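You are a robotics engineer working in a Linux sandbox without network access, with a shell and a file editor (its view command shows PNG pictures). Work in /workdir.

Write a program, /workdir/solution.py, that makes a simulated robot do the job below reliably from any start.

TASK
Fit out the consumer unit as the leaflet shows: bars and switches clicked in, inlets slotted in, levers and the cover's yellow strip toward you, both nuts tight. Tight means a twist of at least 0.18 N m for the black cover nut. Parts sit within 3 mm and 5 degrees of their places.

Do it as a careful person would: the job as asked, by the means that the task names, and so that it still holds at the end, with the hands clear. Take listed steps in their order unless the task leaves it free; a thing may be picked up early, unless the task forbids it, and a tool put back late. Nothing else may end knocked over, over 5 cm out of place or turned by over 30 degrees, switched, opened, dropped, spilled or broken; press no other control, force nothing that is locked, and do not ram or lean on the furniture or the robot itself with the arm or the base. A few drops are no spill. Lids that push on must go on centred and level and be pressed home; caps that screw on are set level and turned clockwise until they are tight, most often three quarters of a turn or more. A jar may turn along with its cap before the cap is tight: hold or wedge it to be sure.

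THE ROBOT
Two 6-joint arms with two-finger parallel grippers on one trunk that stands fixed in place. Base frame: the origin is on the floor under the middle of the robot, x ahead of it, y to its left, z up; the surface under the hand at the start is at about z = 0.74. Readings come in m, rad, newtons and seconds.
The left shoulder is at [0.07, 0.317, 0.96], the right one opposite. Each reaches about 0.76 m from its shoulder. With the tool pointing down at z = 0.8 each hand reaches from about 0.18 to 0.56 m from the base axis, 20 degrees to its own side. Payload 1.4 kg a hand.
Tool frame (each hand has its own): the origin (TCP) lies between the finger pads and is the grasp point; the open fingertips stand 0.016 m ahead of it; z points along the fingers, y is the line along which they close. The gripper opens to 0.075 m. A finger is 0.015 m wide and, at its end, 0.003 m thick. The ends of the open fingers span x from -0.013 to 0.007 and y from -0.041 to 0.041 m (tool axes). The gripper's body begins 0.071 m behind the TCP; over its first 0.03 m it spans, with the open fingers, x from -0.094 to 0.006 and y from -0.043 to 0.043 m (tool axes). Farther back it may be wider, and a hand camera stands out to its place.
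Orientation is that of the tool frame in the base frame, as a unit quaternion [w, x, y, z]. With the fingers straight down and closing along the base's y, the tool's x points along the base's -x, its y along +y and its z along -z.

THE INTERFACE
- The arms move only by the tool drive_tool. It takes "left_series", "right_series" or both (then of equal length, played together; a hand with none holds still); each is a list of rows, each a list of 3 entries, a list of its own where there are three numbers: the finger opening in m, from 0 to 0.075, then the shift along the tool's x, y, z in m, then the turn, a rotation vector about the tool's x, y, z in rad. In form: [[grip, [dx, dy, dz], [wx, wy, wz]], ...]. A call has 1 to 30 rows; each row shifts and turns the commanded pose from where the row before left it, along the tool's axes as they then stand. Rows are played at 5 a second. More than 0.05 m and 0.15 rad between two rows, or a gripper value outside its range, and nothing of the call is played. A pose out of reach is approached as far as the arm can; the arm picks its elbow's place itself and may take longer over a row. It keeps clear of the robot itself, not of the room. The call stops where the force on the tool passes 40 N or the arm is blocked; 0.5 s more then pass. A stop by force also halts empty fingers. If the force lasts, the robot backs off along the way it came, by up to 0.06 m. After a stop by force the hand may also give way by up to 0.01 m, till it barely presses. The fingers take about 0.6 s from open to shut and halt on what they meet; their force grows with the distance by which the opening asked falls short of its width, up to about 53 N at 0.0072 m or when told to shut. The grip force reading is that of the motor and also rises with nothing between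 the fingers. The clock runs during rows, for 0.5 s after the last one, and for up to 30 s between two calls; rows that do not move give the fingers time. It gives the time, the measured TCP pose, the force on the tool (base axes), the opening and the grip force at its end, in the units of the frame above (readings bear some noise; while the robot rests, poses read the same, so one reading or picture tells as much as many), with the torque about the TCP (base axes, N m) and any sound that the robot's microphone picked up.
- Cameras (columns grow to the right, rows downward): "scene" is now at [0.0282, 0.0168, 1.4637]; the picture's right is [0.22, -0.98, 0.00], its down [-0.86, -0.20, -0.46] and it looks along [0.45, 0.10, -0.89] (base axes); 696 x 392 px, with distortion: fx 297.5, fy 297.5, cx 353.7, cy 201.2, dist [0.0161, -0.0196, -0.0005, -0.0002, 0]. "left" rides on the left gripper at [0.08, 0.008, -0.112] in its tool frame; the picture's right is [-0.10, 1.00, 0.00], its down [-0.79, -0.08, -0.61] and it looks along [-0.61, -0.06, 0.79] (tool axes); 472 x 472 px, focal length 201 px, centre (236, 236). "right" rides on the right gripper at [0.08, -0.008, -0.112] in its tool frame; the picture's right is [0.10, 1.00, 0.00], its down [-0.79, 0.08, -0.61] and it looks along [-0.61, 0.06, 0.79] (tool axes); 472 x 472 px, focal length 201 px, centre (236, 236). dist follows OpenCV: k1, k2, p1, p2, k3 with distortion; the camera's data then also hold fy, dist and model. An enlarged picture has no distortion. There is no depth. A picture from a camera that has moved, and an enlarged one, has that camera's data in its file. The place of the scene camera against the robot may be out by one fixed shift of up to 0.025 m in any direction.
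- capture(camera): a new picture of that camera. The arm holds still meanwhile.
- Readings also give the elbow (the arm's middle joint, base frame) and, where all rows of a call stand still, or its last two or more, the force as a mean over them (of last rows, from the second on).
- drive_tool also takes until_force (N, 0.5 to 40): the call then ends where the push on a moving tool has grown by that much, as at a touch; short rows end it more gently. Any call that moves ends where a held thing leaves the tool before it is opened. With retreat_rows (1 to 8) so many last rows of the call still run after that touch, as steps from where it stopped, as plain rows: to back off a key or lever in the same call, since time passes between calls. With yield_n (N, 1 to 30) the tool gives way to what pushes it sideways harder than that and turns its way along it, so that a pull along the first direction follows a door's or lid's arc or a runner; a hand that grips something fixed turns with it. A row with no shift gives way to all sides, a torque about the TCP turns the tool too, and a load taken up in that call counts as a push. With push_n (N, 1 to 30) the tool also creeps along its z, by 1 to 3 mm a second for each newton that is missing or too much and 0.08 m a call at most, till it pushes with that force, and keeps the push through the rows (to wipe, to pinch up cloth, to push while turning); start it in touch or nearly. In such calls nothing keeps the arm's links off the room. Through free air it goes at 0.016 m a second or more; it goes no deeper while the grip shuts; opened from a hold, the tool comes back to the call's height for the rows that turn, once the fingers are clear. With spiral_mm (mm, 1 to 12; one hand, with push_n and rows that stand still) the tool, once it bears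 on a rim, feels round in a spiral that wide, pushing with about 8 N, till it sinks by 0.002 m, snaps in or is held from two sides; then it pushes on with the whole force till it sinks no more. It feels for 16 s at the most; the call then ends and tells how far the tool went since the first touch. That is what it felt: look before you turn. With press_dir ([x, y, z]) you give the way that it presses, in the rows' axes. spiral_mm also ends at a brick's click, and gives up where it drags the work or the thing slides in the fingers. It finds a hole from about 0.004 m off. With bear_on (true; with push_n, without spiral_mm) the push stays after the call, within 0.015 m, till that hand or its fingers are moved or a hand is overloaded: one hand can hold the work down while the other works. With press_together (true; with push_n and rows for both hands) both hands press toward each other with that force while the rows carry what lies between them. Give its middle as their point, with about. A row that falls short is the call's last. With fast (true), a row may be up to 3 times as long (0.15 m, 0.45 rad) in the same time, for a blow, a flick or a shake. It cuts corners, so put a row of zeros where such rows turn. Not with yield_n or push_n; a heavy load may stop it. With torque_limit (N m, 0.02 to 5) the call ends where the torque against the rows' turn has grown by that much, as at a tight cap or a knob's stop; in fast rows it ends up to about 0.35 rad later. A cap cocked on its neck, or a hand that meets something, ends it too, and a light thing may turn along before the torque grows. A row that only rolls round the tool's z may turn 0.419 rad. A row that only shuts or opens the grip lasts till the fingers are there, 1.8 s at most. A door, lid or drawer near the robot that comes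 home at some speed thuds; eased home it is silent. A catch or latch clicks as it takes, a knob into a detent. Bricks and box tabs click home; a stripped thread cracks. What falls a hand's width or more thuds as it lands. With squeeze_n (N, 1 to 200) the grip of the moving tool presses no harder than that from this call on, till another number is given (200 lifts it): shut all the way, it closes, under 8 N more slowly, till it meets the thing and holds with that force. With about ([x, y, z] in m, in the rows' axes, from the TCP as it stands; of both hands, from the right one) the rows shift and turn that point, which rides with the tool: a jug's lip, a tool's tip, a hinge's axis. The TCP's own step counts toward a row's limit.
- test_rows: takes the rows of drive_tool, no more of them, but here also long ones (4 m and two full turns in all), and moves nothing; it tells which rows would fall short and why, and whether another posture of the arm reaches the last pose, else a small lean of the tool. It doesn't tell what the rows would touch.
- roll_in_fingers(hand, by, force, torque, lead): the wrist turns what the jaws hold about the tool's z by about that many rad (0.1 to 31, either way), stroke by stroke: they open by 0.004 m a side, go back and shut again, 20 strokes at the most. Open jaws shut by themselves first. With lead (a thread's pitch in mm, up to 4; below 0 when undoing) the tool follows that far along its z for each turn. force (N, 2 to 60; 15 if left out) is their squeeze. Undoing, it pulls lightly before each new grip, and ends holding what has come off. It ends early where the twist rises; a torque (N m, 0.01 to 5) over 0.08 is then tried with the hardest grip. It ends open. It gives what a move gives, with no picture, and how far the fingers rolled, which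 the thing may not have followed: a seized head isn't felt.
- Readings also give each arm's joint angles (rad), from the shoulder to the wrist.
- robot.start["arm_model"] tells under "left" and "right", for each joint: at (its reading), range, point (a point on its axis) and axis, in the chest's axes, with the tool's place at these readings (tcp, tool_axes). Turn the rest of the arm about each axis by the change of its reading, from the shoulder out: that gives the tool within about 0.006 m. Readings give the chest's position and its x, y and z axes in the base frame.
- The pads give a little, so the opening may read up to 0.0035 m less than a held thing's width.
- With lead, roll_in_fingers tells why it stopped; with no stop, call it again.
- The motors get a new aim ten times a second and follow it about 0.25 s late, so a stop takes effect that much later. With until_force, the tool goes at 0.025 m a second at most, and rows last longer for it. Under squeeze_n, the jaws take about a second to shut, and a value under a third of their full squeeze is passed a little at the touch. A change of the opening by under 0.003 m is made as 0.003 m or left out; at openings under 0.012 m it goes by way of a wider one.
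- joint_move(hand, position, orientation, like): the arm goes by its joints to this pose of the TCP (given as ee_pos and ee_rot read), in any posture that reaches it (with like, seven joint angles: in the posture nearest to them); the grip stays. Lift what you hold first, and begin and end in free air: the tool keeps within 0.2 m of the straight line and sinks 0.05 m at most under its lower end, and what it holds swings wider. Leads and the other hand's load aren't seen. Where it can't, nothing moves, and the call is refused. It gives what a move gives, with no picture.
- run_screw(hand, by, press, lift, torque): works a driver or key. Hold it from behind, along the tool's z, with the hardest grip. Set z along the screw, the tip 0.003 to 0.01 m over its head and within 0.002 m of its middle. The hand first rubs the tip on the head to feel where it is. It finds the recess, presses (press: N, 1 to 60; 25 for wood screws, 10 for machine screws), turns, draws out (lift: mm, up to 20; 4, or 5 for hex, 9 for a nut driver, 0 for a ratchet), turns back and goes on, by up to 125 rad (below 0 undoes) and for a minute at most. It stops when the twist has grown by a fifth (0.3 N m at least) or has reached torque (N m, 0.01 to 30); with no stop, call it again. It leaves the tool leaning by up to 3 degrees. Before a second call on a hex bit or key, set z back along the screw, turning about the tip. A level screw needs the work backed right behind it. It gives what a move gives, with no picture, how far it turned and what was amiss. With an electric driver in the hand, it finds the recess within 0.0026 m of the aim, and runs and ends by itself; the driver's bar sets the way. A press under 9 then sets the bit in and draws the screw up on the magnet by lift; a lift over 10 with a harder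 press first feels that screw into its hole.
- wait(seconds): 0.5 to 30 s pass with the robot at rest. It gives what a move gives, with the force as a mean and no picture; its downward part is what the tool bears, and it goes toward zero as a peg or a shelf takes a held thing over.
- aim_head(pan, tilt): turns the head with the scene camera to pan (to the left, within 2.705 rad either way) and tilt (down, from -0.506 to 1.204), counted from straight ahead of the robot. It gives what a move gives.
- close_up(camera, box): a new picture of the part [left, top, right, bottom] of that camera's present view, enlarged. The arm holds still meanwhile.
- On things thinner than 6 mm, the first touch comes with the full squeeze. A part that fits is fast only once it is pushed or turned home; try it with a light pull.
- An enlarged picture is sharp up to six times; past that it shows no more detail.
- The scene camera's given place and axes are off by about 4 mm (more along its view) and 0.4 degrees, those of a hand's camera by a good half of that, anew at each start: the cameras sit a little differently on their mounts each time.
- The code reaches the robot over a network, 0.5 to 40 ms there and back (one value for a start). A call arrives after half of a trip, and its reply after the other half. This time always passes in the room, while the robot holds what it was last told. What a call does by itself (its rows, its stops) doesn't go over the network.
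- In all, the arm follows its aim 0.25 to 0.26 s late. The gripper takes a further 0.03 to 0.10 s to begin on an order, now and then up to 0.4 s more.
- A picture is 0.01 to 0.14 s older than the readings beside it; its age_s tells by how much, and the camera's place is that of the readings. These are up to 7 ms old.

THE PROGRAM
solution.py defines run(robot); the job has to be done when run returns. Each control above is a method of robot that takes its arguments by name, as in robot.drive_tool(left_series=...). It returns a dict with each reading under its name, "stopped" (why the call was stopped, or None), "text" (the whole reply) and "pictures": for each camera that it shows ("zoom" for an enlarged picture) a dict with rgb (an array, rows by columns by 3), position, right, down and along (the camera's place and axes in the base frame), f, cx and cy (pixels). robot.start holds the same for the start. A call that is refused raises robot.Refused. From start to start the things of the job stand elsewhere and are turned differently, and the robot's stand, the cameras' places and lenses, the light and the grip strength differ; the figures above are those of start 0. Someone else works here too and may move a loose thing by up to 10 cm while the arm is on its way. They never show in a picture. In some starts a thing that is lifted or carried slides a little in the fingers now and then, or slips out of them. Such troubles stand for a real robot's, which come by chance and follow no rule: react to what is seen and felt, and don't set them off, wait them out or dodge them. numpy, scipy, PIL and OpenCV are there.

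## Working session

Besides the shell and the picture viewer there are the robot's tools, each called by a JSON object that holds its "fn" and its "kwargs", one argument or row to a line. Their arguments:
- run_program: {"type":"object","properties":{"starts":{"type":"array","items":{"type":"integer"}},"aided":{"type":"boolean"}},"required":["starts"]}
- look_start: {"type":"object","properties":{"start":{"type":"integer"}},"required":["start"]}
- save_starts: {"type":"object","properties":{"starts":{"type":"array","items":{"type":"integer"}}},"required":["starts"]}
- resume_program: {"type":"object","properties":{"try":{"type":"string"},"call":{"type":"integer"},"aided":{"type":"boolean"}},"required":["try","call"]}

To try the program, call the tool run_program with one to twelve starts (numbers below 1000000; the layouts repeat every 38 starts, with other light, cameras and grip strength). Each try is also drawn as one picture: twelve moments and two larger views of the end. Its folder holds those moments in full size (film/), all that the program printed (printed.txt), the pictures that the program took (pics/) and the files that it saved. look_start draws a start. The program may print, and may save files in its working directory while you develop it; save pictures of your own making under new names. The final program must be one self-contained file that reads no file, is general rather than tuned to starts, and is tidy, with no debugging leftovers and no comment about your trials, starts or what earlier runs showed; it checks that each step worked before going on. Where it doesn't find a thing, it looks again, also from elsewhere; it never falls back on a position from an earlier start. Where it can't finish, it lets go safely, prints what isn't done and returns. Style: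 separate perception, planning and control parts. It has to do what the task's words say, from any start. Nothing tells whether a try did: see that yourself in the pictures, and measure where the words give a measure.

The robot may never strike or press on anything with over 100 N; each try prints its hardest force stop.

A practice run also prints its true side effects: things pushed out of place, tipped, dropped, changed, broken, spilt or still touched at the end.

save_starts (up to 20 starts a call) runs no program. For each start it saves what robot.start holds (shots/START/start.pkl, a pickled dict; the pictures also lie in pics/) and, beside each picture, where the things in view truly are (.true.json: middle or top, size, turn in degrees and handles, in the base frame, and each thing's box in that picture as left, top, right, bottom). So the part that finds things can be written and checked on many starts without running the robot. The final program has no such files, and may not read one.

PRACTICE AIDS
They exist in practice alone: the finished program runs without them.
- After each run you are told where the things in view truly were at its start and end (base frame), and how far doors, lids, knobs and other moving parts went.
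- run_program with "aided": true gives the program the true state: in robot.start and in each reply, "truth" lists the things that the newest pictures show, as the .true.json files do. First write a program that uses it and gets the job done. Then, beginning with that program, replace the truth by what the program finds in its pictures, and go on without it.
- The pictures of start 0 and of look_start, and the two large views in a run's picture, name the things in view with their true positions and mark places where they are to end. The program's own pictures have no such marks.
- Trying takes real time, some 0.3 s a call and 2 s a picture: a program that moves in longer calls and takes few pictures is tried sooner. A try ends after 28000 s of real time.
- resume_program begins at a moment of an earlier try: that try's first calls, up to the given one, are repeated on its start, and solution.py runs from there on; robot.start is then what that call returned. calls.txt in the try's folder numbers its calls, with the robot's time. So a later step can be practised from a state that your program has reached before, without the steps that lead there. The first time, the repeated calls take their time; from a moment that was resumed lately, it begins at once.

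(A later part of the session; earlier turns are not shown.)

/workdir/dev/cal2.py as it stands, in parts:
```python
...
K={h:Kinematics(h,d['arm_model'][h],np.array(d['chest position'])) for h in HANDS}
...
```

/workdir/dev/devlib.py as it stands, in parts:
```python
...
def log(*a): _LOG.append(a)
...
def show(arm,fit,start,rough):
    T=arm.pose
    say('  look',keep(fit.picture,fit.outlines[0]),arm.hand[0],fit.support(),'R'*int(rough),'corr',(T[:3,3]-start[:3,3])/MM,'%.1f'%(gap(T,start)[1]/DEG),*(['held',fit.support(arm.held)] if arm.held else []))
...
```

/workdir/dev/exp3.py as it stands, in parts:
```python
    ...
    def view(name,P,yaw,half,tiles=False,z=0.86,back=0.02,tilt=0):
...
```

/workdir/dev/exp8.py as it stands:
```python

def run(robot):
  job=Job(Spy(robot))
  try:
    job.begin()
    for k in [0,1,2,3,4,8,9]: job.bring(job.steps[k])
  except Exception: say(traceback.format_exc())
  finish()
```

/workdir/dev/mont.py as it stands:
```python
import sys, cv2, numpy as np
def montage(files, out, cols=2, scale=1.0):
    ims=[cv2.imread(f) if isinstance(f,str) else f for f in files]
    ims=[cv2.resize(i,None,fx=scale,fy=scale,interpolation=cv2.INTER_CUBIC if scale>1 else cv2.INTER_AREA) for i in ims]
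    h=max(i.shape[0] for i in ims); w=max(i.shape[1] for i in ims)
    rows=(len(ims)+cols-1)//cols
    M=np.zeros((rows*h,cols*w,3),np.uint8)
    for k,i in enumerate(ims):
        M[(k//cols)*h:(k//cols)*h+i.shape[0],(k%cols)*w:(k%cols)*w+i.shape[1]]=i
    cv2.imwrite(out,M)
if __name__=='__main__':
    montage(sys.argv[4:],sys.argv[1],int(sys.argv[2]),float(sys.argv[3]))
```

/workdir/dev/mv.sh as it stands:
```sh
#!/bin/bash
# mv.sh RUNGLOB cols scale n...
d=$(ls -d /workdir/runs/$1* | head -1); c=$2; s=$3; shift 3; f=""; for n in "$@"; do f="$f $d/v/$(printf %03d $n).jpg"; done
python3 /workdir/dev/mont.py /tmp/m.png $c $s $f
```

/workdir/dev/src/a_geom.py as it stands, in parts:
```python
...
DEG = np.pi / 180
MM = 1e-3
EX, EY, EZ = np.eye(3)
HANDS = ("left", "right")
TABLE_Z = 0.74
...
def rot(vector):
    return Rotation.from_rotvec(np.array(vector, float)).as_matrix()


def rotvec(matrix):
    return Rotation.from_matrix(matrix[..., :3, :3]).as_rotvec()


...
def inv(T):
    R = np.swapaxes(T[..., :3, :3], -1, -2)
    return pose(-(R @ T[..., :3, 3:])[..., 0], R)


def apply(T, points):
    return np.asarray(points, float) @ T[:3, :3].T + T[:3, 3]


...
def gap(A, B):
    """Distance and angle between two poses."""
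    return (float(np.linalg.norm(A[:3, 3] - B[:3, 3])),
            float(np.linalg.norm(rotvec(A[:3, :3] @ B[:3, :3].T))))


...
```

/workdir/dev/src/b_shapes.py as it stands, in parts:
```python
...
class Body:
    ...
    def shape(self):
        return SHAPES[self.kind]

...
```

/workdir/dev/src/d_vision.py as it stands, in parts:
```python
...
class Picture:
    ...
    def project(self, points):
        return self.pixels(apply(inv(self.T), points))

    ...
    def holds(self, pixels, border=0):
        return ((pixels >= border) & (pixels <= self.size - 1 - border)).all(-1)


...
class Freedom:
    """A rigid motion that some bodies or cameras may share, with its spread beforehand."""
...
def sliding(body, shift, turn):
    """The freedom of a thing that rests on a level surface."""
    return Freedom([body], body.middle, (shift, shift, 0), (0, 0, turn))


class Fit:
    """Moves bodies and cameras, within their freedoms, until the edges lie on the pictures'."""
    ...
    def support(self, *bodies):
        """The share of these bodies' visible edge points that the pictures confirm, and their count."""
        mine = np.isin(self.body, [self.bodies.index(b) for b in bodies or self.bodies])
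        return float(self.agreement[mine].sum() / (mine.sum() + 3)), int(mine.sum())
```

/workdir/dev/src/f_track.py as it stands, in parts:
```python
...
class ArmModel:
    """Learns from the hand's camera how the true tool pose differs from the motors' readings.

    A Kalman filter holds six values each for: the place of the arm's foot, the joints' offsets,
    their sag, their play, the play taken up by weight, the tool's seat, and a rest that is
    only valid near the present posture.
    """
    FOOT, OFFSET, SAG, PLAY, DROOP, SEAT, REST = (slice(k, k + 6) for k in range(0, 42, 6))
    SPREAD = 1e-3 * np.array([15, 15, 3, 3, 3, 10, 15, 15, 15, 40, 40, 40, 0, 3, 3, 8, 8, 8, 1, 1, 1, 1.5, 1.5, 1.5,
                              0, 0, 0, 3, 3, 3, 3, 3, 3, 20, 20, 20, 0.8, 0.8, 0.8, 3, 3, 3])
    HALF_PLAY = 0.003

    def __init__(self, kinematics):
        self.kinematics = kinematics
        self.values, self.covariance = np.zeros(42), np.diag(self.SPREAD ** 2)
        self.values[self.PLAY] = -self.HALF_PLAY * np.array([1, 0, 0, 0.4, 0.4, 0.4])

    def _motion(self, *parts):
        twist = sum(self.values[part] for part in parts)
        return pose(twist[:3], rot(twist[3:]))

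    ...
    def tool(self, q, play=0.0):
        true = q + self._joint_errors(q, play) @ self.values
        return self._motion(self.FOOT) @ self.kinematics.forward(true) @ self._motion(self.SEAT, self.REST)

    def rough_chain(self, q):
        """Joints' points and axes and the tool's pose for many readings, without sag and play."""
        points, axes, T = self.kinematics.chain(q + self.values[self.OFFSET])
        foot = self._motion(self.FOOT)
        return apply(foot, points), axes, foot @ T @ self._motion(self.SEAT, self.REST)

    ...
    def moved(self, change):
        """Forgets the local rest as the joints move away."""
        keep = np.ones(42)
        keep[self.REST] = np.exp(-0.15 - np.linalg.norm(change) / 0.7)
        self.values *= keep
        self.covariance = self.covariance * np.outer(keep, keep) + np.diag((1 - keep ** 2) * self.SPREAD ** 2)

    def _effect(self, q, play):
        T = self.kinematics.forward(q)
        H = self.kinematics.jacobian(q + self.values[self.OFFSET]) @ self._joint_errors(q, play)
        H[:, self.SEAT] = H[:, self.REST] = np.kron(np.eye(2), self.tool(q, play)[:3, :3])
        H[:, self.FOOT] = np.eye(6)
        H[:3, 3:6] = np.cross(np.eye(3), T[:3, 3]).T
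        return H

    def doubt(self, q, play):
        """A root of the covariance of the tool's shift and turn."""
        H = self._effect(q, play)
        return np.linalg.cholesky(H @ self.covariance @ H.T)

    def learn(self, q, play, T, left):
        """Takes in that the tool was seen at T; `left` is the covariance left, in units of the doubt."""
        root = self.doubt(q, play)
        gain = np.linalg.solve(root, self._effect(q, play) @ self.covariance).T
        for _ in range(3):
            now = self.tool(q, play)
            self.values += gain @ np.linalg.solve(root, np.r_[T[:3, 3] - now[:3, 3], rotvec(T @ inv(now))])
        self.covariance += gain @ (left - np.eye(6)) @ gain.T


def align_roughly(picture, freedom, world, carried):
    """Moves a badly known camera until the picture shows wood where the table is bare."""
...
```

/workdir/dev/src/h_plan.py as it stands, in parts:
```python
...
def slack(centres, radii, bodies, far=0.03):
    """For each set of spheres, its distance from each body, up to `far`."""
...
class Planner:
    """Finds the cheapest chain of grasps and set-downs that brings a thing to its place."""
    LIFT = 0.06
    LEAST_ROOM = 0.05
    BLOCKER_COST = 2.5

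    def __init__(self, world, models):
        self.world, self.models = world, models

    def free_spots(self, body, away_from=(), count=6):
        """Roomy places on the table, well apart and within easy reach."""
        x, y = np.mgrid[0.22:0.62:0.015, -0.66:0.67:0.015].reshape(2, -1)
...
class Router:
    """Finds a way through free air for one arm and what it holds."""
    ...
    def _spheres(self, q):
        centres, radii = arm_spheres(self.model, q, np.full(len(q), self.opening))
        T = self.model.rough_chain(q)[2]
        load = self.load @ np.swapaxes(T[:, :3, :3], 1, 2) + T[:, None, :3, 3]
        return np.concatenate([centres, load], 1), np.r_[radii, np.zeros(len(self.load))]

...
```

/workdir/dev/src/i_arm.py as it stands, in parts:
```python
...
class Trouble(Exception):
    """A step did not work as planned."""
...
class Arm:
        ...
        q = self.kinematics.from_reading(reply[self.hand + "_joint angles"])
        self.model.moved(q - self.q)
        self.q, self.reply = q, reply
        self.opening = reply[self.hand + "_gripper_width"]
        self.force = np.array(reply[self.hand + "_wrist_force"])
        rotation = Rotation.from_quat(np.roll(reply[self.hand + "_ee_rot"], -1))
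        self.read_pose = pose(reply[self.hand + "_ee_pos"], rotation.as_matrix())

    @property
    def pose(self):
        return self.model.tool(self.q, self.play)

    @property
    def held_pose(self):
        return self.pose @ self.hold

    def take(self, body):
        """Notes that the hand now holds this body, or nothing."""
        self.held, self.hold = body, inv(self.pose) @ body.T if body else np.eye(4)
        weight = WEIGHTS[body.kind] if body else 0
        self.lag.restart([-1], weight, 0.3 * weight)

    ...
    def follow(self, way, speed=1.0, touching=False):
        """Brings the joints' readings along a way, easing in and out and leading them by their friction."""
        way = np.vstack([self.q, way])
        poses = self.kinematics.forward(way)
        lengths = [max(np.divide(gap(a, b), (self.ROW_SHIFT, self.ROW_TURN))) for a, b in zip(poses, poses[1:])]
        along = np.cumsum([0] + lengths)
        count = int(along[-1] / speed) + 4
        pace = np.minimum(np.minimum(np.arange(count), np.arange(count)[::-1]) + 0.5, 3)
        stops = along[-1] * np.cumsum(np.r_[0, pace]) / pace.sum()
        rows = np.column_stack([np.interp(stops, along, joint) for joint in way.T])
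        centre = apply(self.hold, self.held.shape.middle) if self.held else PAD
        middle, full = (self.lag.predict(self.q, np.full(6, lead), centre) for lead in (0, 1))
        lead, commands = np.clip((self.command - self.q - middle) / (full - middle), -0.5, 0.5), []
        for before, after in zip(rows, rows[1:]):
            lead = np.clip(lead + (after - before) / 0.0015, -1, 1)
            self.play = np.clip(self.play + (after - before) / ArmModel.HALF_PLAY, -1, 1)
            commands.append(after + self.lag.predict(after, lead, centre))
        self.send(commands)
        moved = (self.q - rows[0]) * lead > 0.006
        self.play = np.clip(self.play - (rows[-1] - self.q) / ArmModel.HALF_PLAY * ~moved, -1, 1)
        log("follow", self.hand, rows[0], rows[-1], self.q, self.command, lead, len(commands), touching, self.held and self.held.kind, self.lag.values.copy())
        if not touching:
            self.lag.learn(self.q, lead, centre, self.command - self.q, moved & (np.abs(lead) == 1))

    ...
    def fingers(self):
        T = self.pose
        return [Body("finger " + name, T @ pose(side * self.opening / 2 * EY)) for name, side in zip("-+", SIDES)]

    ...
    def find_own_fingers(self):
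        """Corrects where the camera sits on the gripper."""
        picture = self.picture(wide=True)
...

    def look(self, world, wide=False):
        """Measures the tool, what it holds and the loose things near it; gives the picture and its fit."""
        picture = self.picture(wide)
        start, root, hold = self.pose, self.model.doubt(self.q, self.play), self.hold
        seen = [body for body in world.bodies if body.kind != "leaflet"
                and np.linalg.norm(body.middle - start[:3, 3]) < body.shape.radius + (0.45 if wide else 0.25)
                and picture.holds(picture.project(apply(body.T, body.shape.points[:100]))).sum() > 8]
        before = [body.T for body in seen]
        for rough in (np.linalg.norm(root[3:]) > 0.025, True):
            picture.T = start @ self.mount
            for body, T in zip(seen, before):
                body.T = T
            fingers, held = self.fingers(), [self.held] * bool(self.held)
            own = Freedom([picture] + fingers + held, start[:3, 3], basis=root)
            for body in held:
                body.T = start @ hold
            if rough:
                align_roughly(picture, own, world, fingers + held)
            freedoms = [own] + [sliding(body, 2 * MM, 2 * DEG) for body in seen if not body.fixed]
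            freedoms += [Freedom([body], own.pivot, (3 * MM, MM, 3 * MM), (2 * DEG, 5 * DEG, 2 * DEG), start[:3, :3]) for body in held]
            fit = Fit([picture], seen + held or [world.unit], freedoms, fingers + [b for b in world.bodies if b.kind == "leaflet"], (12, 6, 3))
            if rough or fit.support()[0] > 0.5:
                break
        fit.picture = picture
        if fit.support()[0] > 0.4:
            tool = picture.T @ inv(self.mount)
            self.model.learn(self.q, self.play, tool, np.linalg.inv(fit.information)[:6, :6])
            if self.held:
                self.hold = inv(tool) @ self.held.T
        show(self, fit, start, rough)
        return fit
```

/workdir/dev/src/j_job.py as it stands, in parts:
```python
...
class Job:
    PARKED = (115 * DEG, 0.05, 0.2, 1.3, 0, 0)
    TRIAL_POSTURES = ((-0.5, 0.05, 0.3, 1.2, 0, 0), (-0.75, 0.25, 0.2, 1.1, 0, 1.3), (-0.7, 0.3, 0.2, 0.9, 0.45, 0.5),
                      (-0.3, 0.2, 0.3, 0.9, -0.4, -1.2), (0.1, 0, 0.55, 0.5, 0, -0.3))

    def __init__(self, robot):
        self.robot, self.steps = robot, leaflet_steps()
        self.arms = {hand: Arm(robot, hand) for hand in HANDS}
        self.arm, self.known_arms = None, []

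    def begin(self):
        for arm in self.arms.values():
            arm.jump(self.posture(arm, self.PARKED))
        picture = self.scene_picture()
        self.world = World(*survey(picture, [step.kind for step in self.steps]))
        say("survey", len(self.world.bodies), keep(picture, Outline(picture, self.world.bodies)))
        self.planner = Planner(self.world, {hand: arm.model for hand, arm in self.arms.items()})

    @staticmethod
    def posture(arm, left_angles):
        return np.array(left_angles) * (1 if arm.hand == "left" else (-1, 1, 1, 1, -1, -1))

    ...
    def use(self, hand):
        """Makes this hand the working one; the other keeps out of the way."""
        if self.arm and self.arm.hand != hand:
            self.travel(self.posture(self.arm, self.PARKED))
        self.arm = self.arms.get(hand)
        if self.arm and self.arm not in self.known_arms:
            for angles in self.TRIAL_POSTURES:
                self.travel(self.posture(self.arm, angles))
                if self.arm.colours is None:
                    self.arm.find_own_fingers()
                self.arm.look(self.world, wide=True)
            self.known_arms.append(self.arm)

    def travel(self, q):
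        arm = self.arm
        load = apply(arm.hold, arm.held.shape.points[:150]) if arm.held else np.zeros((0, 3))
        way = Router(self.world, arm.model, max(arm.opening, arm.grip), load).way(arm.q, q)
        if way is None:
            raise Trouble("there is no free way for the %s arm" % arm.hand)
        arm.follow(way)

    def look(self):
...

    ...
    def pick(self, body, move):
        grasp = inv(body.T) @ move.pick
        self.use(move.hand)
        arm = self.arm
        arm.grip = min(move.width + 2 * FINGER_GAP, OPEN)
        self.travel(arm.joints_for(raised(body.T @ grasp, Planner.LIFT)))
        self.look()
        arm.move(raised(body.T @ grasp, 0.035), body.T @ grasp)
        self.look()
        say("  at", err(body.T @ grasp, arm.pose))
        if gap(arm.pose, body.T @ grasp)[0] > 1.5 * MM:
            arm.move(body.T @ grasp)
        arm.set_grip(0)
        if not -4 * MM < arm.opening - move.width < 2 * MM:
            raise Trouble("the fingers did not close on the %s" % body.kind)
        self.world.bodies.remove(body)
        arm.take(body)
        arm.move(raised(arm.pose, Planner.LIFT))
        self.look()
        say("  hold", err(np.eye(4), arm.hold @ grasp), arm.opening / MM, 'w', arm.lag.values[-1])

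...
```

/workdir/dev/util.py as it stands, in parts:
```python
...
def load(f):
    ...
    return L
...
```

```bash
cd /workdir/dev; export OMP_NUM_THREADS=1 OPENBLAS_NUM_THREADS=1; python3 - <<'E'
p='src/f_track.py'; s=open(p).read()
a=s.index("    SPREAD = 1e-3 * np.array([15"); b=s.index("    def _motion(self")
s=s[:a]+'''    USUAL = 1e-3 * np.ravel([[0, 0, 0, 0, -10, 0], [0] * 6, [0, 0.6, -0.5, 8, 6, 1], [-2.8, -0.7, 0, -0.4, -0.8, -0.8],
                             [0, 0, 0, 1.5, 2, 1.3], [0] * 6, [0] * 6])
    SPREAD = 1e-3 * np.ravel([[25, 25, 6, 5, 12, 8], [15, 15, 15, 55, 50, 40], [0, 1, 1.5, 4, 5, 3], [0.7] * 6,
                              [0, 0, 0, 1.5, 1.5, 2], [1.5, 1.5, 1.5, 5, 5, 5], [0.8, 0.8, 0.7, 2.5, 2.5, 2.5]])
    HALF_PLAY = 0.003

    def __init__(self, kinematics):
        self.kinematics = kinematics
        self.values, self.covariance = self.USUAL.copy(), np.diag(self.SPREAD ** 2)

'''+s[b:]
open(p,'w').write(s)
E
cat > cal5.py <<'E'
exec(open('cal2.py').read().split("G={")[0])
for s in (39,40,41):
  for h in HANDS:
    D=[o for o in pickle.load(open(f'../data/cal_{s}.pkl','rb')) if o[0]==h and o[5]>.75]
    m=ArmModel(K[h]); o=D[0]; out=[]
    for k in range(8):
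        m.learn(o[1],o[2],o[4],np.linalg.inv(np.eye(6)+m.doubt(o[1],o[2]).T@np.diag(1/np.r_[[4e-4]*3,[1.5e-3]*3]**2)@m.doubt(o[1],o[2]))); m.moved(np.ones(6)*3)
        dd=[np.linalg.norm(m.doubt(x[1],x[2])[:3]) for x in D]; e=[gap(m.tool(x[1],x[2]),x[4])[0] for x in D]
        out.append('%.1f:%.1f/%.1f'%(max(dd)*1e3,np.median(e)*1e3,np.sort(e)[-3]*1e3)); o=D[np.argmax(dd)]
    print(s,h,*out)
E
python3 cal5.py
```

```text
39 left 9.3:1.4/5.7 5.1:4.8/8.3 3.2:3.4/7.8 2.6:2.2/6.0 2.2:2.2/6.0 2.0:2.3/5.7 1.9:2.5/6.1 1.8:2.2/6.3
39 right 11.4:4.9/9.9 4.6:2.1/3.5 3.0:1.5/3.2 2.7:1.0/2.2 2.2:1.2/2.3 2.1:1.0/2.6 1.9:1.1/2.4 1.8:1.1/2.1
40 left 9.7:2.3/5.0 4.7:1.4/2.9 3.2:1.3/2.6 2.7:1.1/2.3 2.4:1.5/3.1 2.1:1.5/3.2 1.9:1.5/3.0 1.9:1.2/2.8
40 right 11.0:4.5/7.8 5.1:1.3/2.2 3.0:0.9/1.8 2.7:1.1/1.9 2.3:1.1/1.9 2.2:0.9/1.7 2.0:0.8/1.7 1.8:0.9/1.7
41 left 9.8:2.6/3.8 4.9:1.9/2.8 3.3:1.4/2.1 2.8:0.9/1.7 2.3:0.8/1.6 2.1:1.1/1.8 2.0:1.0/1.9 1.9:1.0/1.9
41 right 10.8:3.1/5.9 5.2:3.6/6.0 3.3:2.0/4.0 2.7:2.1/4.4 2.4:1.5/3.3 2.1:1.3/2.7 2.0:1.3/2.8 1.8:1.3/2.8
```

```bash
cd /workdir/dev
python3 - <<'E'
p='src/i_arm.py'; s=open(p).read()
s=s.replace('''        count = int(along[-1] / speed) + 4
        pace = np.minimum(np.minimum(np.arange(count), np.arange(count)[::-1]) + 0.5, 3)
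''','''        count = int(along[-1] / speed + min(4, along[-1])) + 3
        pace = np.minimum(np.minimum((np.arange(count) + 0.5) / 3, ((count - np.arange(count)) / 6) ** 2), 1)
''')
a=s.index("    def look(self, world")
s=s[:a]+'''    def look(self, world, wide=False):
        """Measures the tool, what it holds and the loose things near it; gives the picture's fit."""
        picture, start = self.picture(wide), self.pose
        seen = [body for body in world.bodies if body.kind != "leaflet"
                and np.linalg.norm(body.middle - start[:3, 3]) < body.shape.radius + (0.5 if wide else 0.3)
                and picture.holds(picture.project(apply(body.T, body.shape.points[:100]))).sum() > 8]
        held, before = [self.held] * bool(self.held), [body.T for body in seen]
        for attempt in range(3):
            root = self.model.doubt(self.q, self.play, attempt)
            picture.T, fingers = start @ self.mount, self.fingers()
            own = Freedom([picture] + fingers + held, start[:3, 3], basis=root)
            freedoms = [own] + [sliding(body, 2 * MM, 2 * DEG) for body in seen if not body.fixed]
            for body in held:
                body.T = start @ self.hold
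                freedoms.append(Freedom([body], own.pivot, (3 * MM, MM, 3 * MM), (2 * DEG, 5 * DEG, 2 * DEG), start[:3, :3]))
            if np.linalg.norm(root[:3]) > 4 * MM:
                align_roughly(picture, own, world, fingers + held)
            fit = Fit([picture], seen + held or [world.unit], freedoms, fingers + world.of_kind("leaflet"), (12, 6, 3))
            share, count = fit.support(*seen)
            fit.picture, fit.good = picture, share > 0.5
            if fit.good:
                self.model.learn(self.q, self.play, picture.T @ inv(self.mount), np.linalg.inv(fit.information)[:6, :6], attempt)
                break
            for body, T in zip(seen, before):
                body.T = T
            if count < 150:
                break
        if held and fit.support(*held)[0] > 0.4:
            self.hold = self.mount @ inv(picture.T) @ self.held.T
        show(self, fit, start, attempt)
        return fit
'''
open(p,'w').write(s)
p='src/f_track.py'; s=open(p).read()
a=s.index("    def doubt(self"); b=s.index("        gain = np.linalg.solve(root")
s=s[:a]+'''    def _widened(self, slip):
        """The covariance, if the arm is taken to have slipped so many times beyond what is usual."""
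        return self.covariance + np.diag(slip * np.r_[[0] * 36, [0.005] * 3, [0.012] * 3]) ** 2

    def doubt(self, q, play=0.0, slip=0):
        """A root of the covariance of the tool's shift and turn."""
        H = self._effect(q, play)
        return np.linalg.cholesky(H @ self._widened(slip) @ H.T)

    def learn(self, q, play, T, left, slip=0):
        """Takes in that the tool was seen at T; `left` is the covariance left, in units of the doubt."""
        self.covariance = self._widened(slip)
        root = self.doubt(q, play)
'''+s[b:]
open(p,'w').write(s)
p='src/g_world.py'; s=open(p).read()
s=s.replace('''    @property
    def unit(self):
        return next(body for body in self.bodies if body.kind == "unit")
''','''    def of_kind(self, kind):
        return [body for body in self.bodies if body.kind == kind]

    @property
    def unit(self):
        return self.of_kind("unit")[0]
''')
open(p,'w').write(s)
p='src/h_plan.py'; s=open(p).read()
s+='''
    def viewpoints(self, mount, count=40):
        """Postures all over the work space, high enough for an arm that is badly known, with things in view."""
        q = np.random.default_rng(0).uniform((-1.1, -0.3, -0.9, -0.3, -0.9, -1.9), (1.1, 1.1, 1, 1.45, 0.9, 1.9), (6000, 6))
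        T = self.model.rough_chain(q)[2]
        points = np.vstack([apply(body.T, body.shape.points[:int(150 * body.shape.radius)])
                            for body in self.bodies if body.kind not in ("leaflet", "trunk")])
        local = (points - (T @ mount)[:, None, :3, 3]) @ (T @ mount)[:, :3, :3]
        x, y, z = np.moveaxis(local, 2, 0)
        in_view = ((np.abs(x) < z) & (y > -z) & (y < 0.1 * z) & (z < 0.45)).sum(1)
        q = q[(T[:, 2, 2] < -0.6) & (np.abs(T[:, 2, 3] - 0.93) < 0.05) & (in_view > 30)][:6 * count]
        centres, radii = self._spheres(q)
        return q[((centres[..., 2] - radii).min(1) > TABLE_Z + 0.125) & (slack(centres, radii, self.bodies, 0.07).min(1) > 0.06)][:count]
'''
open(p,'w').write(s)
p='src/j_job.py'; s=open(p).read()
a=s.index("    TRIAL_POSTURES"); b=s.index("    def __init__(self, robot):")
s=s[:a]+"    READY = (-0.5, 0.05, 0.3, 1.2, 0, 0)\n\n"+s[b:]
s=s.replace("self.arm, self.known_arms = None, []","self.arm = None")
a=s.index("        if self.arm and self.arm not in self.known_arms"); b=s.index("    def travel(self, q):")
s=s[:a]+'''
    def get_to_know(self, hand):
        """Finds where a hand truly is, from postures that are far apart."""
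        self.use(hand)
        arm = self.arm
        self.travel(self.posture(arm, self.READY))
        arm.find_own_fingers()
        postures = list(self.router().viewpoints(arm.mount))
        for _ in range(min(9, len(postures))):
            doubts = np.array([np.linalg.norm(arm.model.doubt(q)[:3]) for q in postures])
            if doubts.max() < 2.7 * MM:
                return
            self.travel(postures.pop(np.argmax(np.log(doubts) - 0.1 * np.abs(np.array(postures) - arm.q).sum(1))))
            arm.look(self.world, wide=True)
        raise Trouble("the %s hand's camera does not show the things where they should be" % hand)

    def router(self):
        arm = self.arm
        load = apply(arm.hold, arm.held.shape.points[:150]) if arm.held else np.zeros((0, 3))
        return Router(self.world, arm.model, max(arm.opening, arm.grip), load)

'''+s[b:]
s=s.replace('''        load = apply(arm.hold, arm.held.shape.points[:150]) if arm.held else np.zeros((0, 3))
        way = Router(self.world, arm.model, max(arm.opening, arm.grip), load).way(arm.q, q)
''','''        way = self.router().way(arm.q, q)
''')
s=s.replace('''for hand, arm in self.arms.items()})
''','''for hand, arm in self.arms.items()})
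        for hand in HANDS[::-1]:
            self.get_to_know(hand)
''')
s=s.replace('''        self.world.bodies.remove(body)
        arm.take(body)
''','''        self.world.bodies.remove(body)
        miss = inv(arm.pose) @ body.T @ grasp
        body.T = arm.pose @ pose(miss[:3, 3] * (1, 0, 1), rot(rotvec(miss) * EY)) @ inv(grasp)
        arm.take(body)
''')
open(p,'w').write(s)
E
sed -i 's/LEAST_ROOM = 0.05/LEAST_ROOM = 0.07/' src/h_plan.py; ./build.sh exp8.py
```

```text
(no output)
```

{"fn": "run_program", "kwargs": {
  "starts": [39]
}}

```text
start 39: the program ran to its end; ended at 557 s after 350 calls; force stops 0; side effects: none; picture: runs/015_start39/film.png
truly, at the start (base frame, m): cable inlet middle [0.284, -0.128, 0.758], turned 36.0 degrees; cable inlet middle [0.33, 0.034, 0.758], turned -116.0 degrees; cable inlet middle [0.291, -0.05, 0.758], turned -121.0 degrees; cable inlet middle [0.28, 0.126, 0.758], turned 31.0 degrees; white front cover middle [0.416, -0.488, 0.763], turned -41.0 degrees; red main switch middle [0.472, 0.44, 0.758], turned 33.0 degrees; blue earth leakage switch middle [0.564, 0.279, 0.758], turned -79.0 degrees; narrow circuit breaker middle [0.545, 0.075, 0.776], turned -115.0 degrees; narrow circuit breaker middle [0.433, 0.315, 0.776], turned -108.0 degrees; narrow circuit breaker middle [0.446, 0.271, 0.776], turned -94.0 degrees; blue earth leakage switch middle [0.611, 0.386, 0.758], turned -174.0 degrees; narrow circuit breaker middle [0.445, 0.232, 0.776], turned -102.0 degrees; narrow circuit breaker middle [0.502, 0.152, 0.776], turned -83.0 degrees; narrow circuit breaker middle [0.412, 0.107, 0.776], turned -105.0 degrees; green earth bar middle [0.646, 0.226, 0.746], turned 25.0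 degrees; blue neutral bar middle [0.348, 0.266, 0.746], turned 163.0 degrees
truly, at the end (base frame, m): cable inlet middle [0.544, -0.082, 0.762], turned -94.0 degrees; cable inlet middle [0.547, -0.026, 0.762], turned -93.0 degrees; cable inlet middle [0.291, -0.05, 0.758], turned -121.0 degrees; cable inlet middle [0.28, 0.126, 0.758], turned 31.0 degrees; white front cover middle [0.416, -0.488, 0.763], turned -41.0 degrees; red main switch middle [0.473, 0.441, 0.758], turned 33.0 degrees; blue earth leakage switch middle [0.564, 0.279, 0.758], turned -79.0 degrees; narrow circuit breaker middle [0.545, 0.075, 0.776], turned -115.0 degrees; narrow circuit breaker middle [0.433, 0.315, 0.776], turned -108.0 degrees; narrow circuit breaker middle [0.446, 0.271, 0.776], turned -94.0 degrees; blue earth leakage switch middle [0.466, -0.046, 0.782], turned -95.0 degrees; narrow circuit breaker middle [0.445, 0.232, 0.776], turned -102.0 degrees; narrow circuit breaker middle [0.328, 0.476, 0.776], turned 40.0 degrees; narrow circuit breaker middle [0.473, -0.076, 0.785], turned -94.0 degrees; green earth bar middle [0.401, -0.02, 0.756], turned -94.0 degrees; blue neutral bar middle [0.391, -0.18, 0.756], turned -94.0 degrees
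```

```bash
cat /workdir/runs/015*/log.txt | cut -c1-260 | head -150
```

```text
  11 survey 21 #1
  18 mount right [ 1.1 -2.7  1.4] (0.94,152)
  21   look #2 r (0.87,1938)  corr [-7.7 -0.7 -4.1] 3.3
  26   look #3 r (0.89,925)  corr [-2.1  3.9  2.1] 0.5
  31   look #4 r (0.85,944)  corr [ 0.3 -0.1  0.5] 0.5
  36   look #5 r (0.86,1061)  corr [ 1.9 -0.5  0.1] 0.1
  39   look #6 r (0.86,2100)  corr [ 0.9  0.4 -0.5] 0.1
  49 mount left [ 0.1  0.1 -3.9] (0.92,151)
  51   look #7 l (0.88,2373)  corr [-8.1  2.0  2.4] 3.6
  55   look #8 l (0.84,1725)  corr [ 0.1 -0.3 -1.2] 0.5
  59   look #9 l (0.85,1311)  corr [-1.6  0.3 -5.4] 0.6
  64   look #10 l (0.85,1481)  corr [ 0.8  2.4 -2.5] 0.4
  67   look #11 l (0.81,1659)  corr [-0.6 -1.3  0.4] 0.3
  68 earth bar (part 1) call 43 breaker [484.5 157.6 776.5] left 1.06  tilt 15 44.20
  73   look #12 l (0.88,1416)  corr [-1.6 -0.4  0.4] 0.2
  75   look #13 l (0.86,974)  corr [-0.3 -0.6  1.3] 0.1
  75   at [-1.4  0.9 -2.1 -0.0  0.3  0.3]
  81   look #14 l (0.88,1255)  corr [-0.4 -0.5  0.4] 0.1 held (0.82,112)
  81   hold [ 0.1 -0.0  1.5  0.2  0.4  0.4] 43.80 w 1.94
  88   look #15 l (0.89,315)  corr [ 0.1 -0.4 -0.1] 0.0 held (0.83,115)
  90   down [ 0.3  0.0  1.4 -0.0  0.1 -0.0] w 1.77
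  93   look #16 l (0.93,311)  corr [0.2 0.3 0.2] 0.0
  93   rests (0.90,116)
  94 earth bar (part 1) call 57 earth bar [628.9 232.0 746.5] left 4.46  tilt 35 26.00
  97   look #17 l (0.83,441)  corr [0.6 1.0 1.9] 0.1
 100   look #18 l (0.75,378)  corr [-0.4  0.2  0.8] 0.0
 100   at [ 1.7  0.8 -0.7  0.3  0.2  0.5]
 104   look #19 l (0.76,432)  corr [-0.1  0.0  0.1] 0.1 held (0.61,103)
 104   hold [-1.1 -0.7  0.0  0.2  0.2 -0.3] 23.10 w 0.49
 110   look #20 l (0.89,1593)  corr [-0.2  0.1 -0.6] 0.2 held (0.61,94)
 113   down [-0.2  1.0  1.1 -0.2 -0.2 -0.0] w 0.52
 116   look #21 l (0.90,1619)  corr [ 0.0  0.3 -0.1] 0.1
 116   rests (0.86,125)
 117 earth bar (part 1) call 71 earth bar [324.1 162.8 746.5] right 2.82  tilt 50 60.00
 128   look #22 r (0.87,980)  corr [-0.0  0.7 -0.1] 0.3
 130   look #23 r (0.71,500)  corr [-0.2 -0.7 -0.6] 0.2
 130   at [-1.3 -0.7  0.4 -0.2 -0.3 -0.1]
 134   look #24 r (0.85,896)  corr [-0.1 -0.3 -0.4] 0.1 held (0.78,133)
 134   hold [ 1.2  0.2 -0.0  0.1 -0.9  0.1] 59.10 w 0.59
 145   look #25 r (0.93,692)  corr [-0.6  0.0 -0.0] 0.1 held (0.82,142)
 148   down [ 1.9 -2.2  1.1 -0.3 -0.6  0.2] w 0.61
 150   look #26 r (0.95,705)  corr [0.1 0.7 0.3] 0.1
 150   rests (0.91,146)
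 150 earth bar (part 1) call 88 earth bar [ 251.6 -629.0  753.0] right 1.14 final tilt 0 13.00
 154   look #27 r (0.96,359)  corr [0.1 0.4 0.1] 0.1
 156   look #28 r (0.88,152)  corr [-0.0 -0.2 -0.1] 0.0
 156   at [-0.9 -0.2 -1.0 -0.0 -0.1  0.4]
 160   look #29 r (0.95,318)  corr [ 0.1 -0.2  0.3] 0.1 held (0.86,119)
 160   hold [ 0.2  0.1 -0.1 -0.7  0.1  0.3] 12.00 w 0.52
 168   look #30 r (0.86,1064)  corr [-0.7  0.5 -0.3] 0.2 held (0.85,120)
 170   look #31 r (0.84,759)  corr [-0.0  0.5 -0.2] 0.0 held (0.87,120)
 170   hover [ 0.1 -0.3 19.2 -0.5  0.1  0.3] w 0.41
 172   mouth [-0.9 -0.8  1.9  0.2  0.1  0.3]
 173   look #32 r (0.81,610)  corr [ 0.4 -0.9  0.1] 0.1 held (0.86,125)
 173   seat [ 1.1 -0.3  2.9  0.2 -0.5  0.1]
 174   press 4 [ 1.2 -1.2  1.0  0.0 -0.5 -0.1] [1.2 1.0 7.0]
 175   press 8 [ 0.9 -2.1  0.6 -0.0 -0.5  0.0] [-2.4 -3.0  9.5]
 176   press 12 [ 1.1 -2.2 -0.6 -0.2 -0.4 -0.2] [ 1.3  1.0 13.8]
 177    !! 105 drive_tool heard: snap ['heard']
 177   press 16 [ 0.8 -2.5 -2.2 -0.3 -0.4 -0.2] [ 1.0  1.4 17.9]
 179   press 20 [ 0.9 -2.8 -2.4 -0.4 -0.4 -0.2] [ 2.8  1.5 20.7]
 181   look #33 r (0.80,600)  corr [-0.6 -0.3 -0.8] 0.1 held (0.85,119)
 181   eased [ 1.3 -0.2  1.7  0.2 -1.2 -0.2]
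 183   pulled [ 3.0 -0.0  3.5 -0.1 -1.1 -0.2] [ 5.9  6.6 -5.3]
 187   look #34 r (0.86,1087)  corr [0.3 0.7 0.0] 0.2
 187   sits (0.82,148)
 189 neutral bar (part 2) call 113 neutral bar [280.5 216.7 746.5] left 3.24  tilt 50 60.00
 202   look #35 l (0.85,1056)  corr [-0.5  0.3 -0.6] 0.2
 205   look #36 l (0.77,623)  corr [ 0.3 -0.0  0.4] 0.1
 205   at [-1.3 -1.6  0.7  0.2 -0.2 -0.0]
 209   look #37 l (0.83,788)  corr [0.0 0.2 0.1] 0.1 held (0.64,132)
 209   hold [-1.4  0.0  0.9  0.2 -1.5 -0.4] 59.10 w 0.52
 215   look #38 l (0.88,833)  corr [-0.3 -0.3 -0.3] 0.1 held (0.83,146)
 218   down [1.1 0.1 2.1 0.1 0.1 0.3] w 0.50
 221   look #39 l (0.90,886)  corr [ 0.2 -0.5 -0.1] 0.1
 221   rests (0.90,147)
 222 neutral bar (part 2) call 130 neutral bar [307.9 178.8 753.0] left 1.50 final tilt 15 13.00
 227   look #40 l (0.92,1277)  corr [-0.3  0.4 -0.1] 0.2
 229   look #41 l (0.92,754)  corr [0.2 0.1 0.3] 0.1
 229   at [ 0.2  0.5 -0.9 -0.2  0.1 -0.0]
 233   look #42 l (0.91,1316)  corr [-0.2  0.1  0.4] 0.1 held (0.90,127)
 233   hold [ 0.0  0.2 -0.4  0.3  0.7  0.2] 12.00 w 0.54
 238   look #43 l (0.82,923)  corr [-0.9 -0.6  0.8] 0.1 held (0.82,130)
 241   look #44 l (0.76,658)  corr [-0.2  0.5 -0.6] 0.1 held (0.79,133)
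 241   hover [ 1.9  2.8 16.6  0.6  0.7 -0.0] w 0.59
 243   mouth [-0.3 -0.3  6.0 -0.3  0.2  0.2]
 244   look #45 l (0.78,667)  corr [ 0.6 -0.2  0.3] 0.1 held (0.78,133)
 244   seat [-0.1 -0.9  7.0 -0.1  0.4  0.1]
 245   press 4 [ 0.1 -1.2  7.5 -0.2  0.4  0.2] [ 0.1 -1.0  5.3]
 246    !! 145 drive_tool heard: snap ['heard']
 246   press 8 [1.8 0.2 2.3 0.4 0.1 0.2] [-4.8  6.2 10.7]
 248   press 12 [2.0 0.3 2.1 0.3 0.3 0.2] [-0.5  0.9 12.3]
 249   press 16 [2.4 0.8 1.3 0.4 0.1 0.2] [-4.1  5.9 19.0]
 250   press 20 [ 3.1  0.6  0.8  0.3 -0.0  0.1] [ 0.2  2.2 23.8]
 252   look #46 l (0.78,653)  corr [1.0 1.0 0.3] 0.2 held (0.83,133)
 252   eased [ 1.4 -0.2  2.9 -0.1  0.8  0.1]
 253   pulled [0.9 0.4 3.5 0.2 0.4 0.1] [-0.9  4.3 -1.3]
 257   look #47 l (0.84,916)  corr [ 1.8  0.2 -1.6] 0.1
 257   sits (0.83,142)
 258 neutral bar (part 3) call 155 neutral bar [331.4 272.6 746.5] left 4.11  tilt 10 60.00
 262   look #48 l (0.89,525)  corr [-0.0 -0.1  0.0] 0.1
 264   look #49 l (0.91,499)  corr [-0.0  0.0 -0.3] 0.0
 264   at [ 0.1  0.0 -0.7  0.2  0.0 -0.1]
 268   look #50 l (0.90,526)  corr [ 0.1 -0.0  0.3] 0.0 held (0.92,163)
 268   hold [-0.3 -0.0  0.4  0.0 -0.4  0.3] 59.00 w 0.52
 276   look #51 l (0.89,1072)  corr [-0.5 -0.9  0.1] 0.2 held (0.89,163)
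 278   down [ 0.2  0.6  0.2  0.0 -0.1  0.1] w 0.48
 281   look #52 l (0.88,1054)  corr [ 0.0 -0.0  0.4] 0.1
 281   rests (0.85,177)
 281 neutral bar (part 3) call 169 neutral bar [249.6  45.3 746.5] right 2.78  tilt 50 60.00
 290   look #53 r (0.86,805)  corr [ 0.2 -0.4  0.7] 0.0
 292   look #54 r (0.77,580)  corr [0.3 0.5 0.6] 0.2
 292   at [ 2.4  0.8 -1.0 -0.1  0.4 -0.0]
 296   look #55 r (0.83,697)  corr [0.2 0.0 1.1] 0.0 held (0.69,135)
 296   hold [-0.4  0.2 -0.3 -0.1 -1.2  0.1] 59.10 w 0.55
 306   look #56 r (0.94,705)  corr [-0.1  0.3  0.3] 0.1 held (0.87,145)
 308   down [-1.1  0.2  1.5 -0.1  0.3  0.2] w 0.56
 311   look #57 r (0.95,698)  corr [ 0.1  0.1 -0.2] 0.0
 311   rests (0.90,147)
 311 neutral bar (part 3) call 186 neutral bar [ 233.9 -617.3  753.0] right 1.13 final tilt 0 13.00
 313   look #58 r (0.97,347)  corr [-0.0  0.5 -0.3] 0.0
 315   look #59 r (0.90,152)  corr [ 0.1 -0.2 -0.1] 0.0
 315   at [-1.2  0.0  1.2 -0.2  0.2  0.1]
 319   look #60 r (0.96,303)  corr [-0.0 -0.2  0.2] 0.0 held (0.90,118)
 319   hold [-0.7  0.2 -1.9 -0.0  0.0  0.2] 12.10 w 0.52
 325   look #61 r (0.82,736)  corr [-0.0 -0.2  0.2] 0.1 held (0.90,111)
 327   look #62 r (0.83,698)  corr [ 0.2  0.1 -0.7] 0.1 held (0.87,118)
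 327   hover [-0.1  0.1 18.7 -0.6  0.1 -0.1] w 0.57
 329   mouth [-0.0 -1.0  1.5 -0.1  0.1  0.0]
 330   look #63 r (0.83,739)  corr [ 0.7 -0.1  0.2] 0.0 held (0.91,124)
 330   seat [ 0.0 -0.3  1.8 -0.3  0.5 -0.1]
 331   press 4 [-0.2 -1.0  0.7 -0.4  0.6 -0.4] [-1.3 -0.9  6.4]
 332   press 8 [-0.7 -1.5  0.1 -0.4  0.5 -0.2] [ 0.0 -0.2 10.8]
 333    !! 203 drive_tool heard: snap ['heard']
 333   press 12 [-0.0 -1.8 -1.3 -0.5  0.6 -0.4] [ 2.5  0.4 12.5]
 334   press 16 [-1.3 -3.1 -2.0 -0.6  0.6 -0.2] [ 0.3 -1.9 17.2]
 335   press 20 [-1.0 -2.3 -2.0 -0.5  0.6 -0.2] [ 1.1  0.0 19.7]
 336   look #64 r (0.84,730)  corr [ 0.3 -1.0 -1.2] 0.2 held (0.90,119)
 336   eased [ 0.3 -0.5  0.8 -0.2  0.1 -0.2]
 338   pulled [ 0.5 -1.7  1.9 -0.4 -0.1 -0.1] [  2.6   0.3 -12.3]
 342   look #65 r (0.82,963)  corr [1.0 0.1 0.4] 0.2
 342   sits (0.83,143)
 343 inlet (part 4) call 212 inlet [312.7  39.6 758.0] right 1.78 final tilt 25 14.80
 346   look #66 r (0.88,1336)  corr [-0.2 -0.7 -0.5] 0.1
 348   look #67 r (0.87,943)  corr [-0.2  0.4  0.4] 0.1
 348   at [-1.9  0.3 -0.6  0.1 -0.1 -0.0]
 352   look #68 r (0.88,1253)  corr [-0.1 -0.1 -0.6] 0.1 held (0.77,89)
 352   hold [ 0.4  0.1  1.3 -0.6 -0.8 -0.0] 13.00 w 0.21
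 357   look #69 r (0.82,940)  corr [-1.9 -2.6 -0.3] 0.1 held (0.71,89)
 359   look #70 r (0.82,780)  corr [0.6 0.5 0.9] 0.1 held (0.76,89)
```

```bash
cat /workdir/runs/015*/log.txt | cut -c1-200 | tail -n +151 | grep -v "look #\| at \| hold \|rests\| down "; ls /workdir/runs/015*/film; grep "look #" /workdir/runs/015*/log.txt | tail -12 | cut -c1-100
```

```text
 359   hover [ 0.9 -1.2 30.5 -0.3 -0.4 -0.7] w 0.25
 361   mouth [-0.0 -0.9 21.7 -0.0  0.1 -0.1]
 361   stuck [-0.0 -1.2 22.6  0.1 -0.1 -0.3]
 365   mouth [-0.0  1.4 23.2  0.5 -0.0 -0.2]
 366   stuck [-1.0  0.7 22.5  0.6  0.1 -0.2]
 370   mouth [-0.7  2.3 21.3  0.5  0.2  0.2]
 370   stuck [-1.3  2.5 22.3  0.7  0.5  0.3]
 374   mouth [-0.5  1.1 21.6  0.2  0.1 -0.1]
 375   stuck [ 0.5  0.7 22.1  0.2 -0.1  0.0]
 379   mouth [-0.6  0.7 22.1  0.1  0.0 -0.2]
 380   stuck [-0.8  0.5 22.5  0.1  0.1 -0.3]
 385   seat [-0.7 -0.2 21.9  0.4  0.2 -0.1]
 386   press 4 [ 0.1  0.6 21.2  0.2  0.1 -0.2] [-2.6 -0.8 12.2]
 387   press 8 [ 0.4 -0.2 19.3 -0.2 -0.1 -0.4] [-8.4 -3.1 14.1]
 390   eased [-1.1  0.2 22.3  0.4  0.3 -0.1]
 391   pulled [-1.9  1.6 22.1  0.3  0.4 -0.0] [-6.5 -2.9  2.6]
 395   sits (0.78,97)
 396 inlet (part 5) call 255 inlet [ 267.8 -123.2  758.0] right 1.41 final tilt 10 14.80
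 413   hover [-0.4  0.2 36.2 -0.2  0.9  0.1] w 0.22
 415   mouth [-1.0 -1.4 20.3 -0.5 -0.0 -0.1]
 418   seat [-0.1  0.1  0.5 -0.5 -0.3 -0.0]
 419   press 4 [-1.1  0.8 -2.2 -0.3  0.0 -0.0] [-6.4 -1.5  3.7]
 420   press 8 [-2.0  1.7 -3.5 -0.1  0.3  0.1] [-4.6 -2.5  9.7]
 422   eased [ 0.6  0.1  0.6  0.2 -0.8 -0.3]
 424   pulled [ 1.4 -0.7 10.9 -0.1 -0.4  0.3] [ 1.8  0.2 -2.1]
 428   sits (0.66,106)
 428 leakage switch (part 9) call 279 leakage switch [593.6 390.4 757.9] left 2.53  tilt 50 44.20
 459 leakage switch (part 9) call 296 leakage switch [290.2  64.4 776.5] right 1.09 final tilt 5 44.20
 483   hover [-0.8  3.9 33.2  0.5  0.0 -0.3] w 2.43
 487   mouth [-2.3  2.8  5.5  0.6  0.3  0.0]
 487   seat [-1.6  2.9  5.6  0.6  0.2  0.1]
 488   press 4 [-2.1  2.6  4.9  0.6  0.3  0.3] [7.3 4.7 7.2]
 489   press 8 [-2.0  1.6  3.9  0.4  0.4  0.3] [2.5 2.0 9.1]
 490   press 12 [-2.4  1.3  3.1  0.4  0.5  0.3] [ 3.0  1.8 11.2]
 491   press 16 [-2.5  1.3  3.2  0.4  0.5  0.3] [-1.0 -0.6 15.6]
 493   press 20 [-1.4  1.0  1.8  0.2  0.4  0.2] [ 0.0  1.0 21.6]
 495   eased [-1.5  2.8  5.6  0.6 -0.0  0.2]
 496   pulled [ 0.2  0.2 10.9 -0.0 -0.2 -0.2] [-0.4  0.2 -4.2]
 500   sits (0.45,85)
 501 breaker (part 10) call 324 breaker [394.8 112.0 776.5] right 1.52 final tilt 20 44.20
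 518   hover [ 0.3 -0.9 30.4 -0.4  0.3  0.3] w 1.06
 521   mouth [-1.6 -0.1  1.5 -0.0  0.4  0.2]
 521   seat [-0.9 -0.4  1.0  0.0  0.5 -0.2]
 523   press 4 [-0.9 -1.9 -0.3 -0.2  0.4 -0.2] [-0.3 -0.5  5.6]
 524   press 8 [-0.6 -2.0 -1.1 -0.2  0.3 -0.4] [1.7 0.6 8.3]
 525   press 12 [-0.6 -2.9 -2.1 -0.5  0.3 -0.4] [ 0.5  0.0 14.1]
 526   press 16 [-0.2 -3.0 -2.5 -0.5  0.1 -0.5] [-0.7 -0.6 17.4]
 527   press 20 [ 0.3 -4.2 -3.9 -0.5 -0.2 -0.5] [-0.8  0.0 19.6]
 530   eased [-0.8  0.1  3.3  0.0 -0.1 -0.3]
 531   pulled [ 0.5 -0.6 11.5  0.0 -0.0 -0.3] [ 0.5  0.9 -2.3]
 536   sits (0.30,74)
00_0s.png
01_25s.png
02_57s.png
03_85s.png
04_111s.png
05_150s.png
06_192s.png
07_244s.png
08_306s.png
09_360s.png
10_452s.png
11_557s.png
 483   look #101 r (0.78,1385)  corr [1.0 0.1 0.9] 0.1 held (0.74,99)
 487   look #102 r (0.80,1283)  corr [ 0.1 -0.6  0.0] 0.1 held (0.74,96)
 495   look #103 r (0.80,1285)  corr [0.3 0.5 0.3] 0.1 held (0.73,96)
 500   look #104 r (0.78,1681)  corr [0.1 1.0 0.1] 0.0
 504   look #105 r (0.83,1144)  corr [ 0.7 -0.9 -0.2] 0.0
 506   look #106 r (0.82,788)  corr [ 0.4 -0.9  0.0] 0.1
 511   look #107 r (0.83,1103)  corr [ 0.8 -0.9 -0.9] 0.1 held (0.81,130)
 515   look #108 r (0.81,1563)  corr [-0.1  0.5 -0.2] 0.1 held (0.72,86)
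 518   look #109 r (0.82,1387)  corr [ 0.1 -0.3  0.0] 0.1 held (0.75,86)
 521   look #110 r (0.79,1302)  corr [-0.4 -0.6 -0.5] 0.1 held (0.74,77)
 530   look #111 r (0.80,1319)  corr [0.5 0.8 0.2] 0.1 held (0.71,80)
 536   look #112 r (0.76,1654)  corr [-0.0 -0.4 -1.0] 0.1
```

```bash
cd /workdir; dev/mv.sh 015 3 0.55 101 102 104 109 111 112
```

```text
(no output)
```

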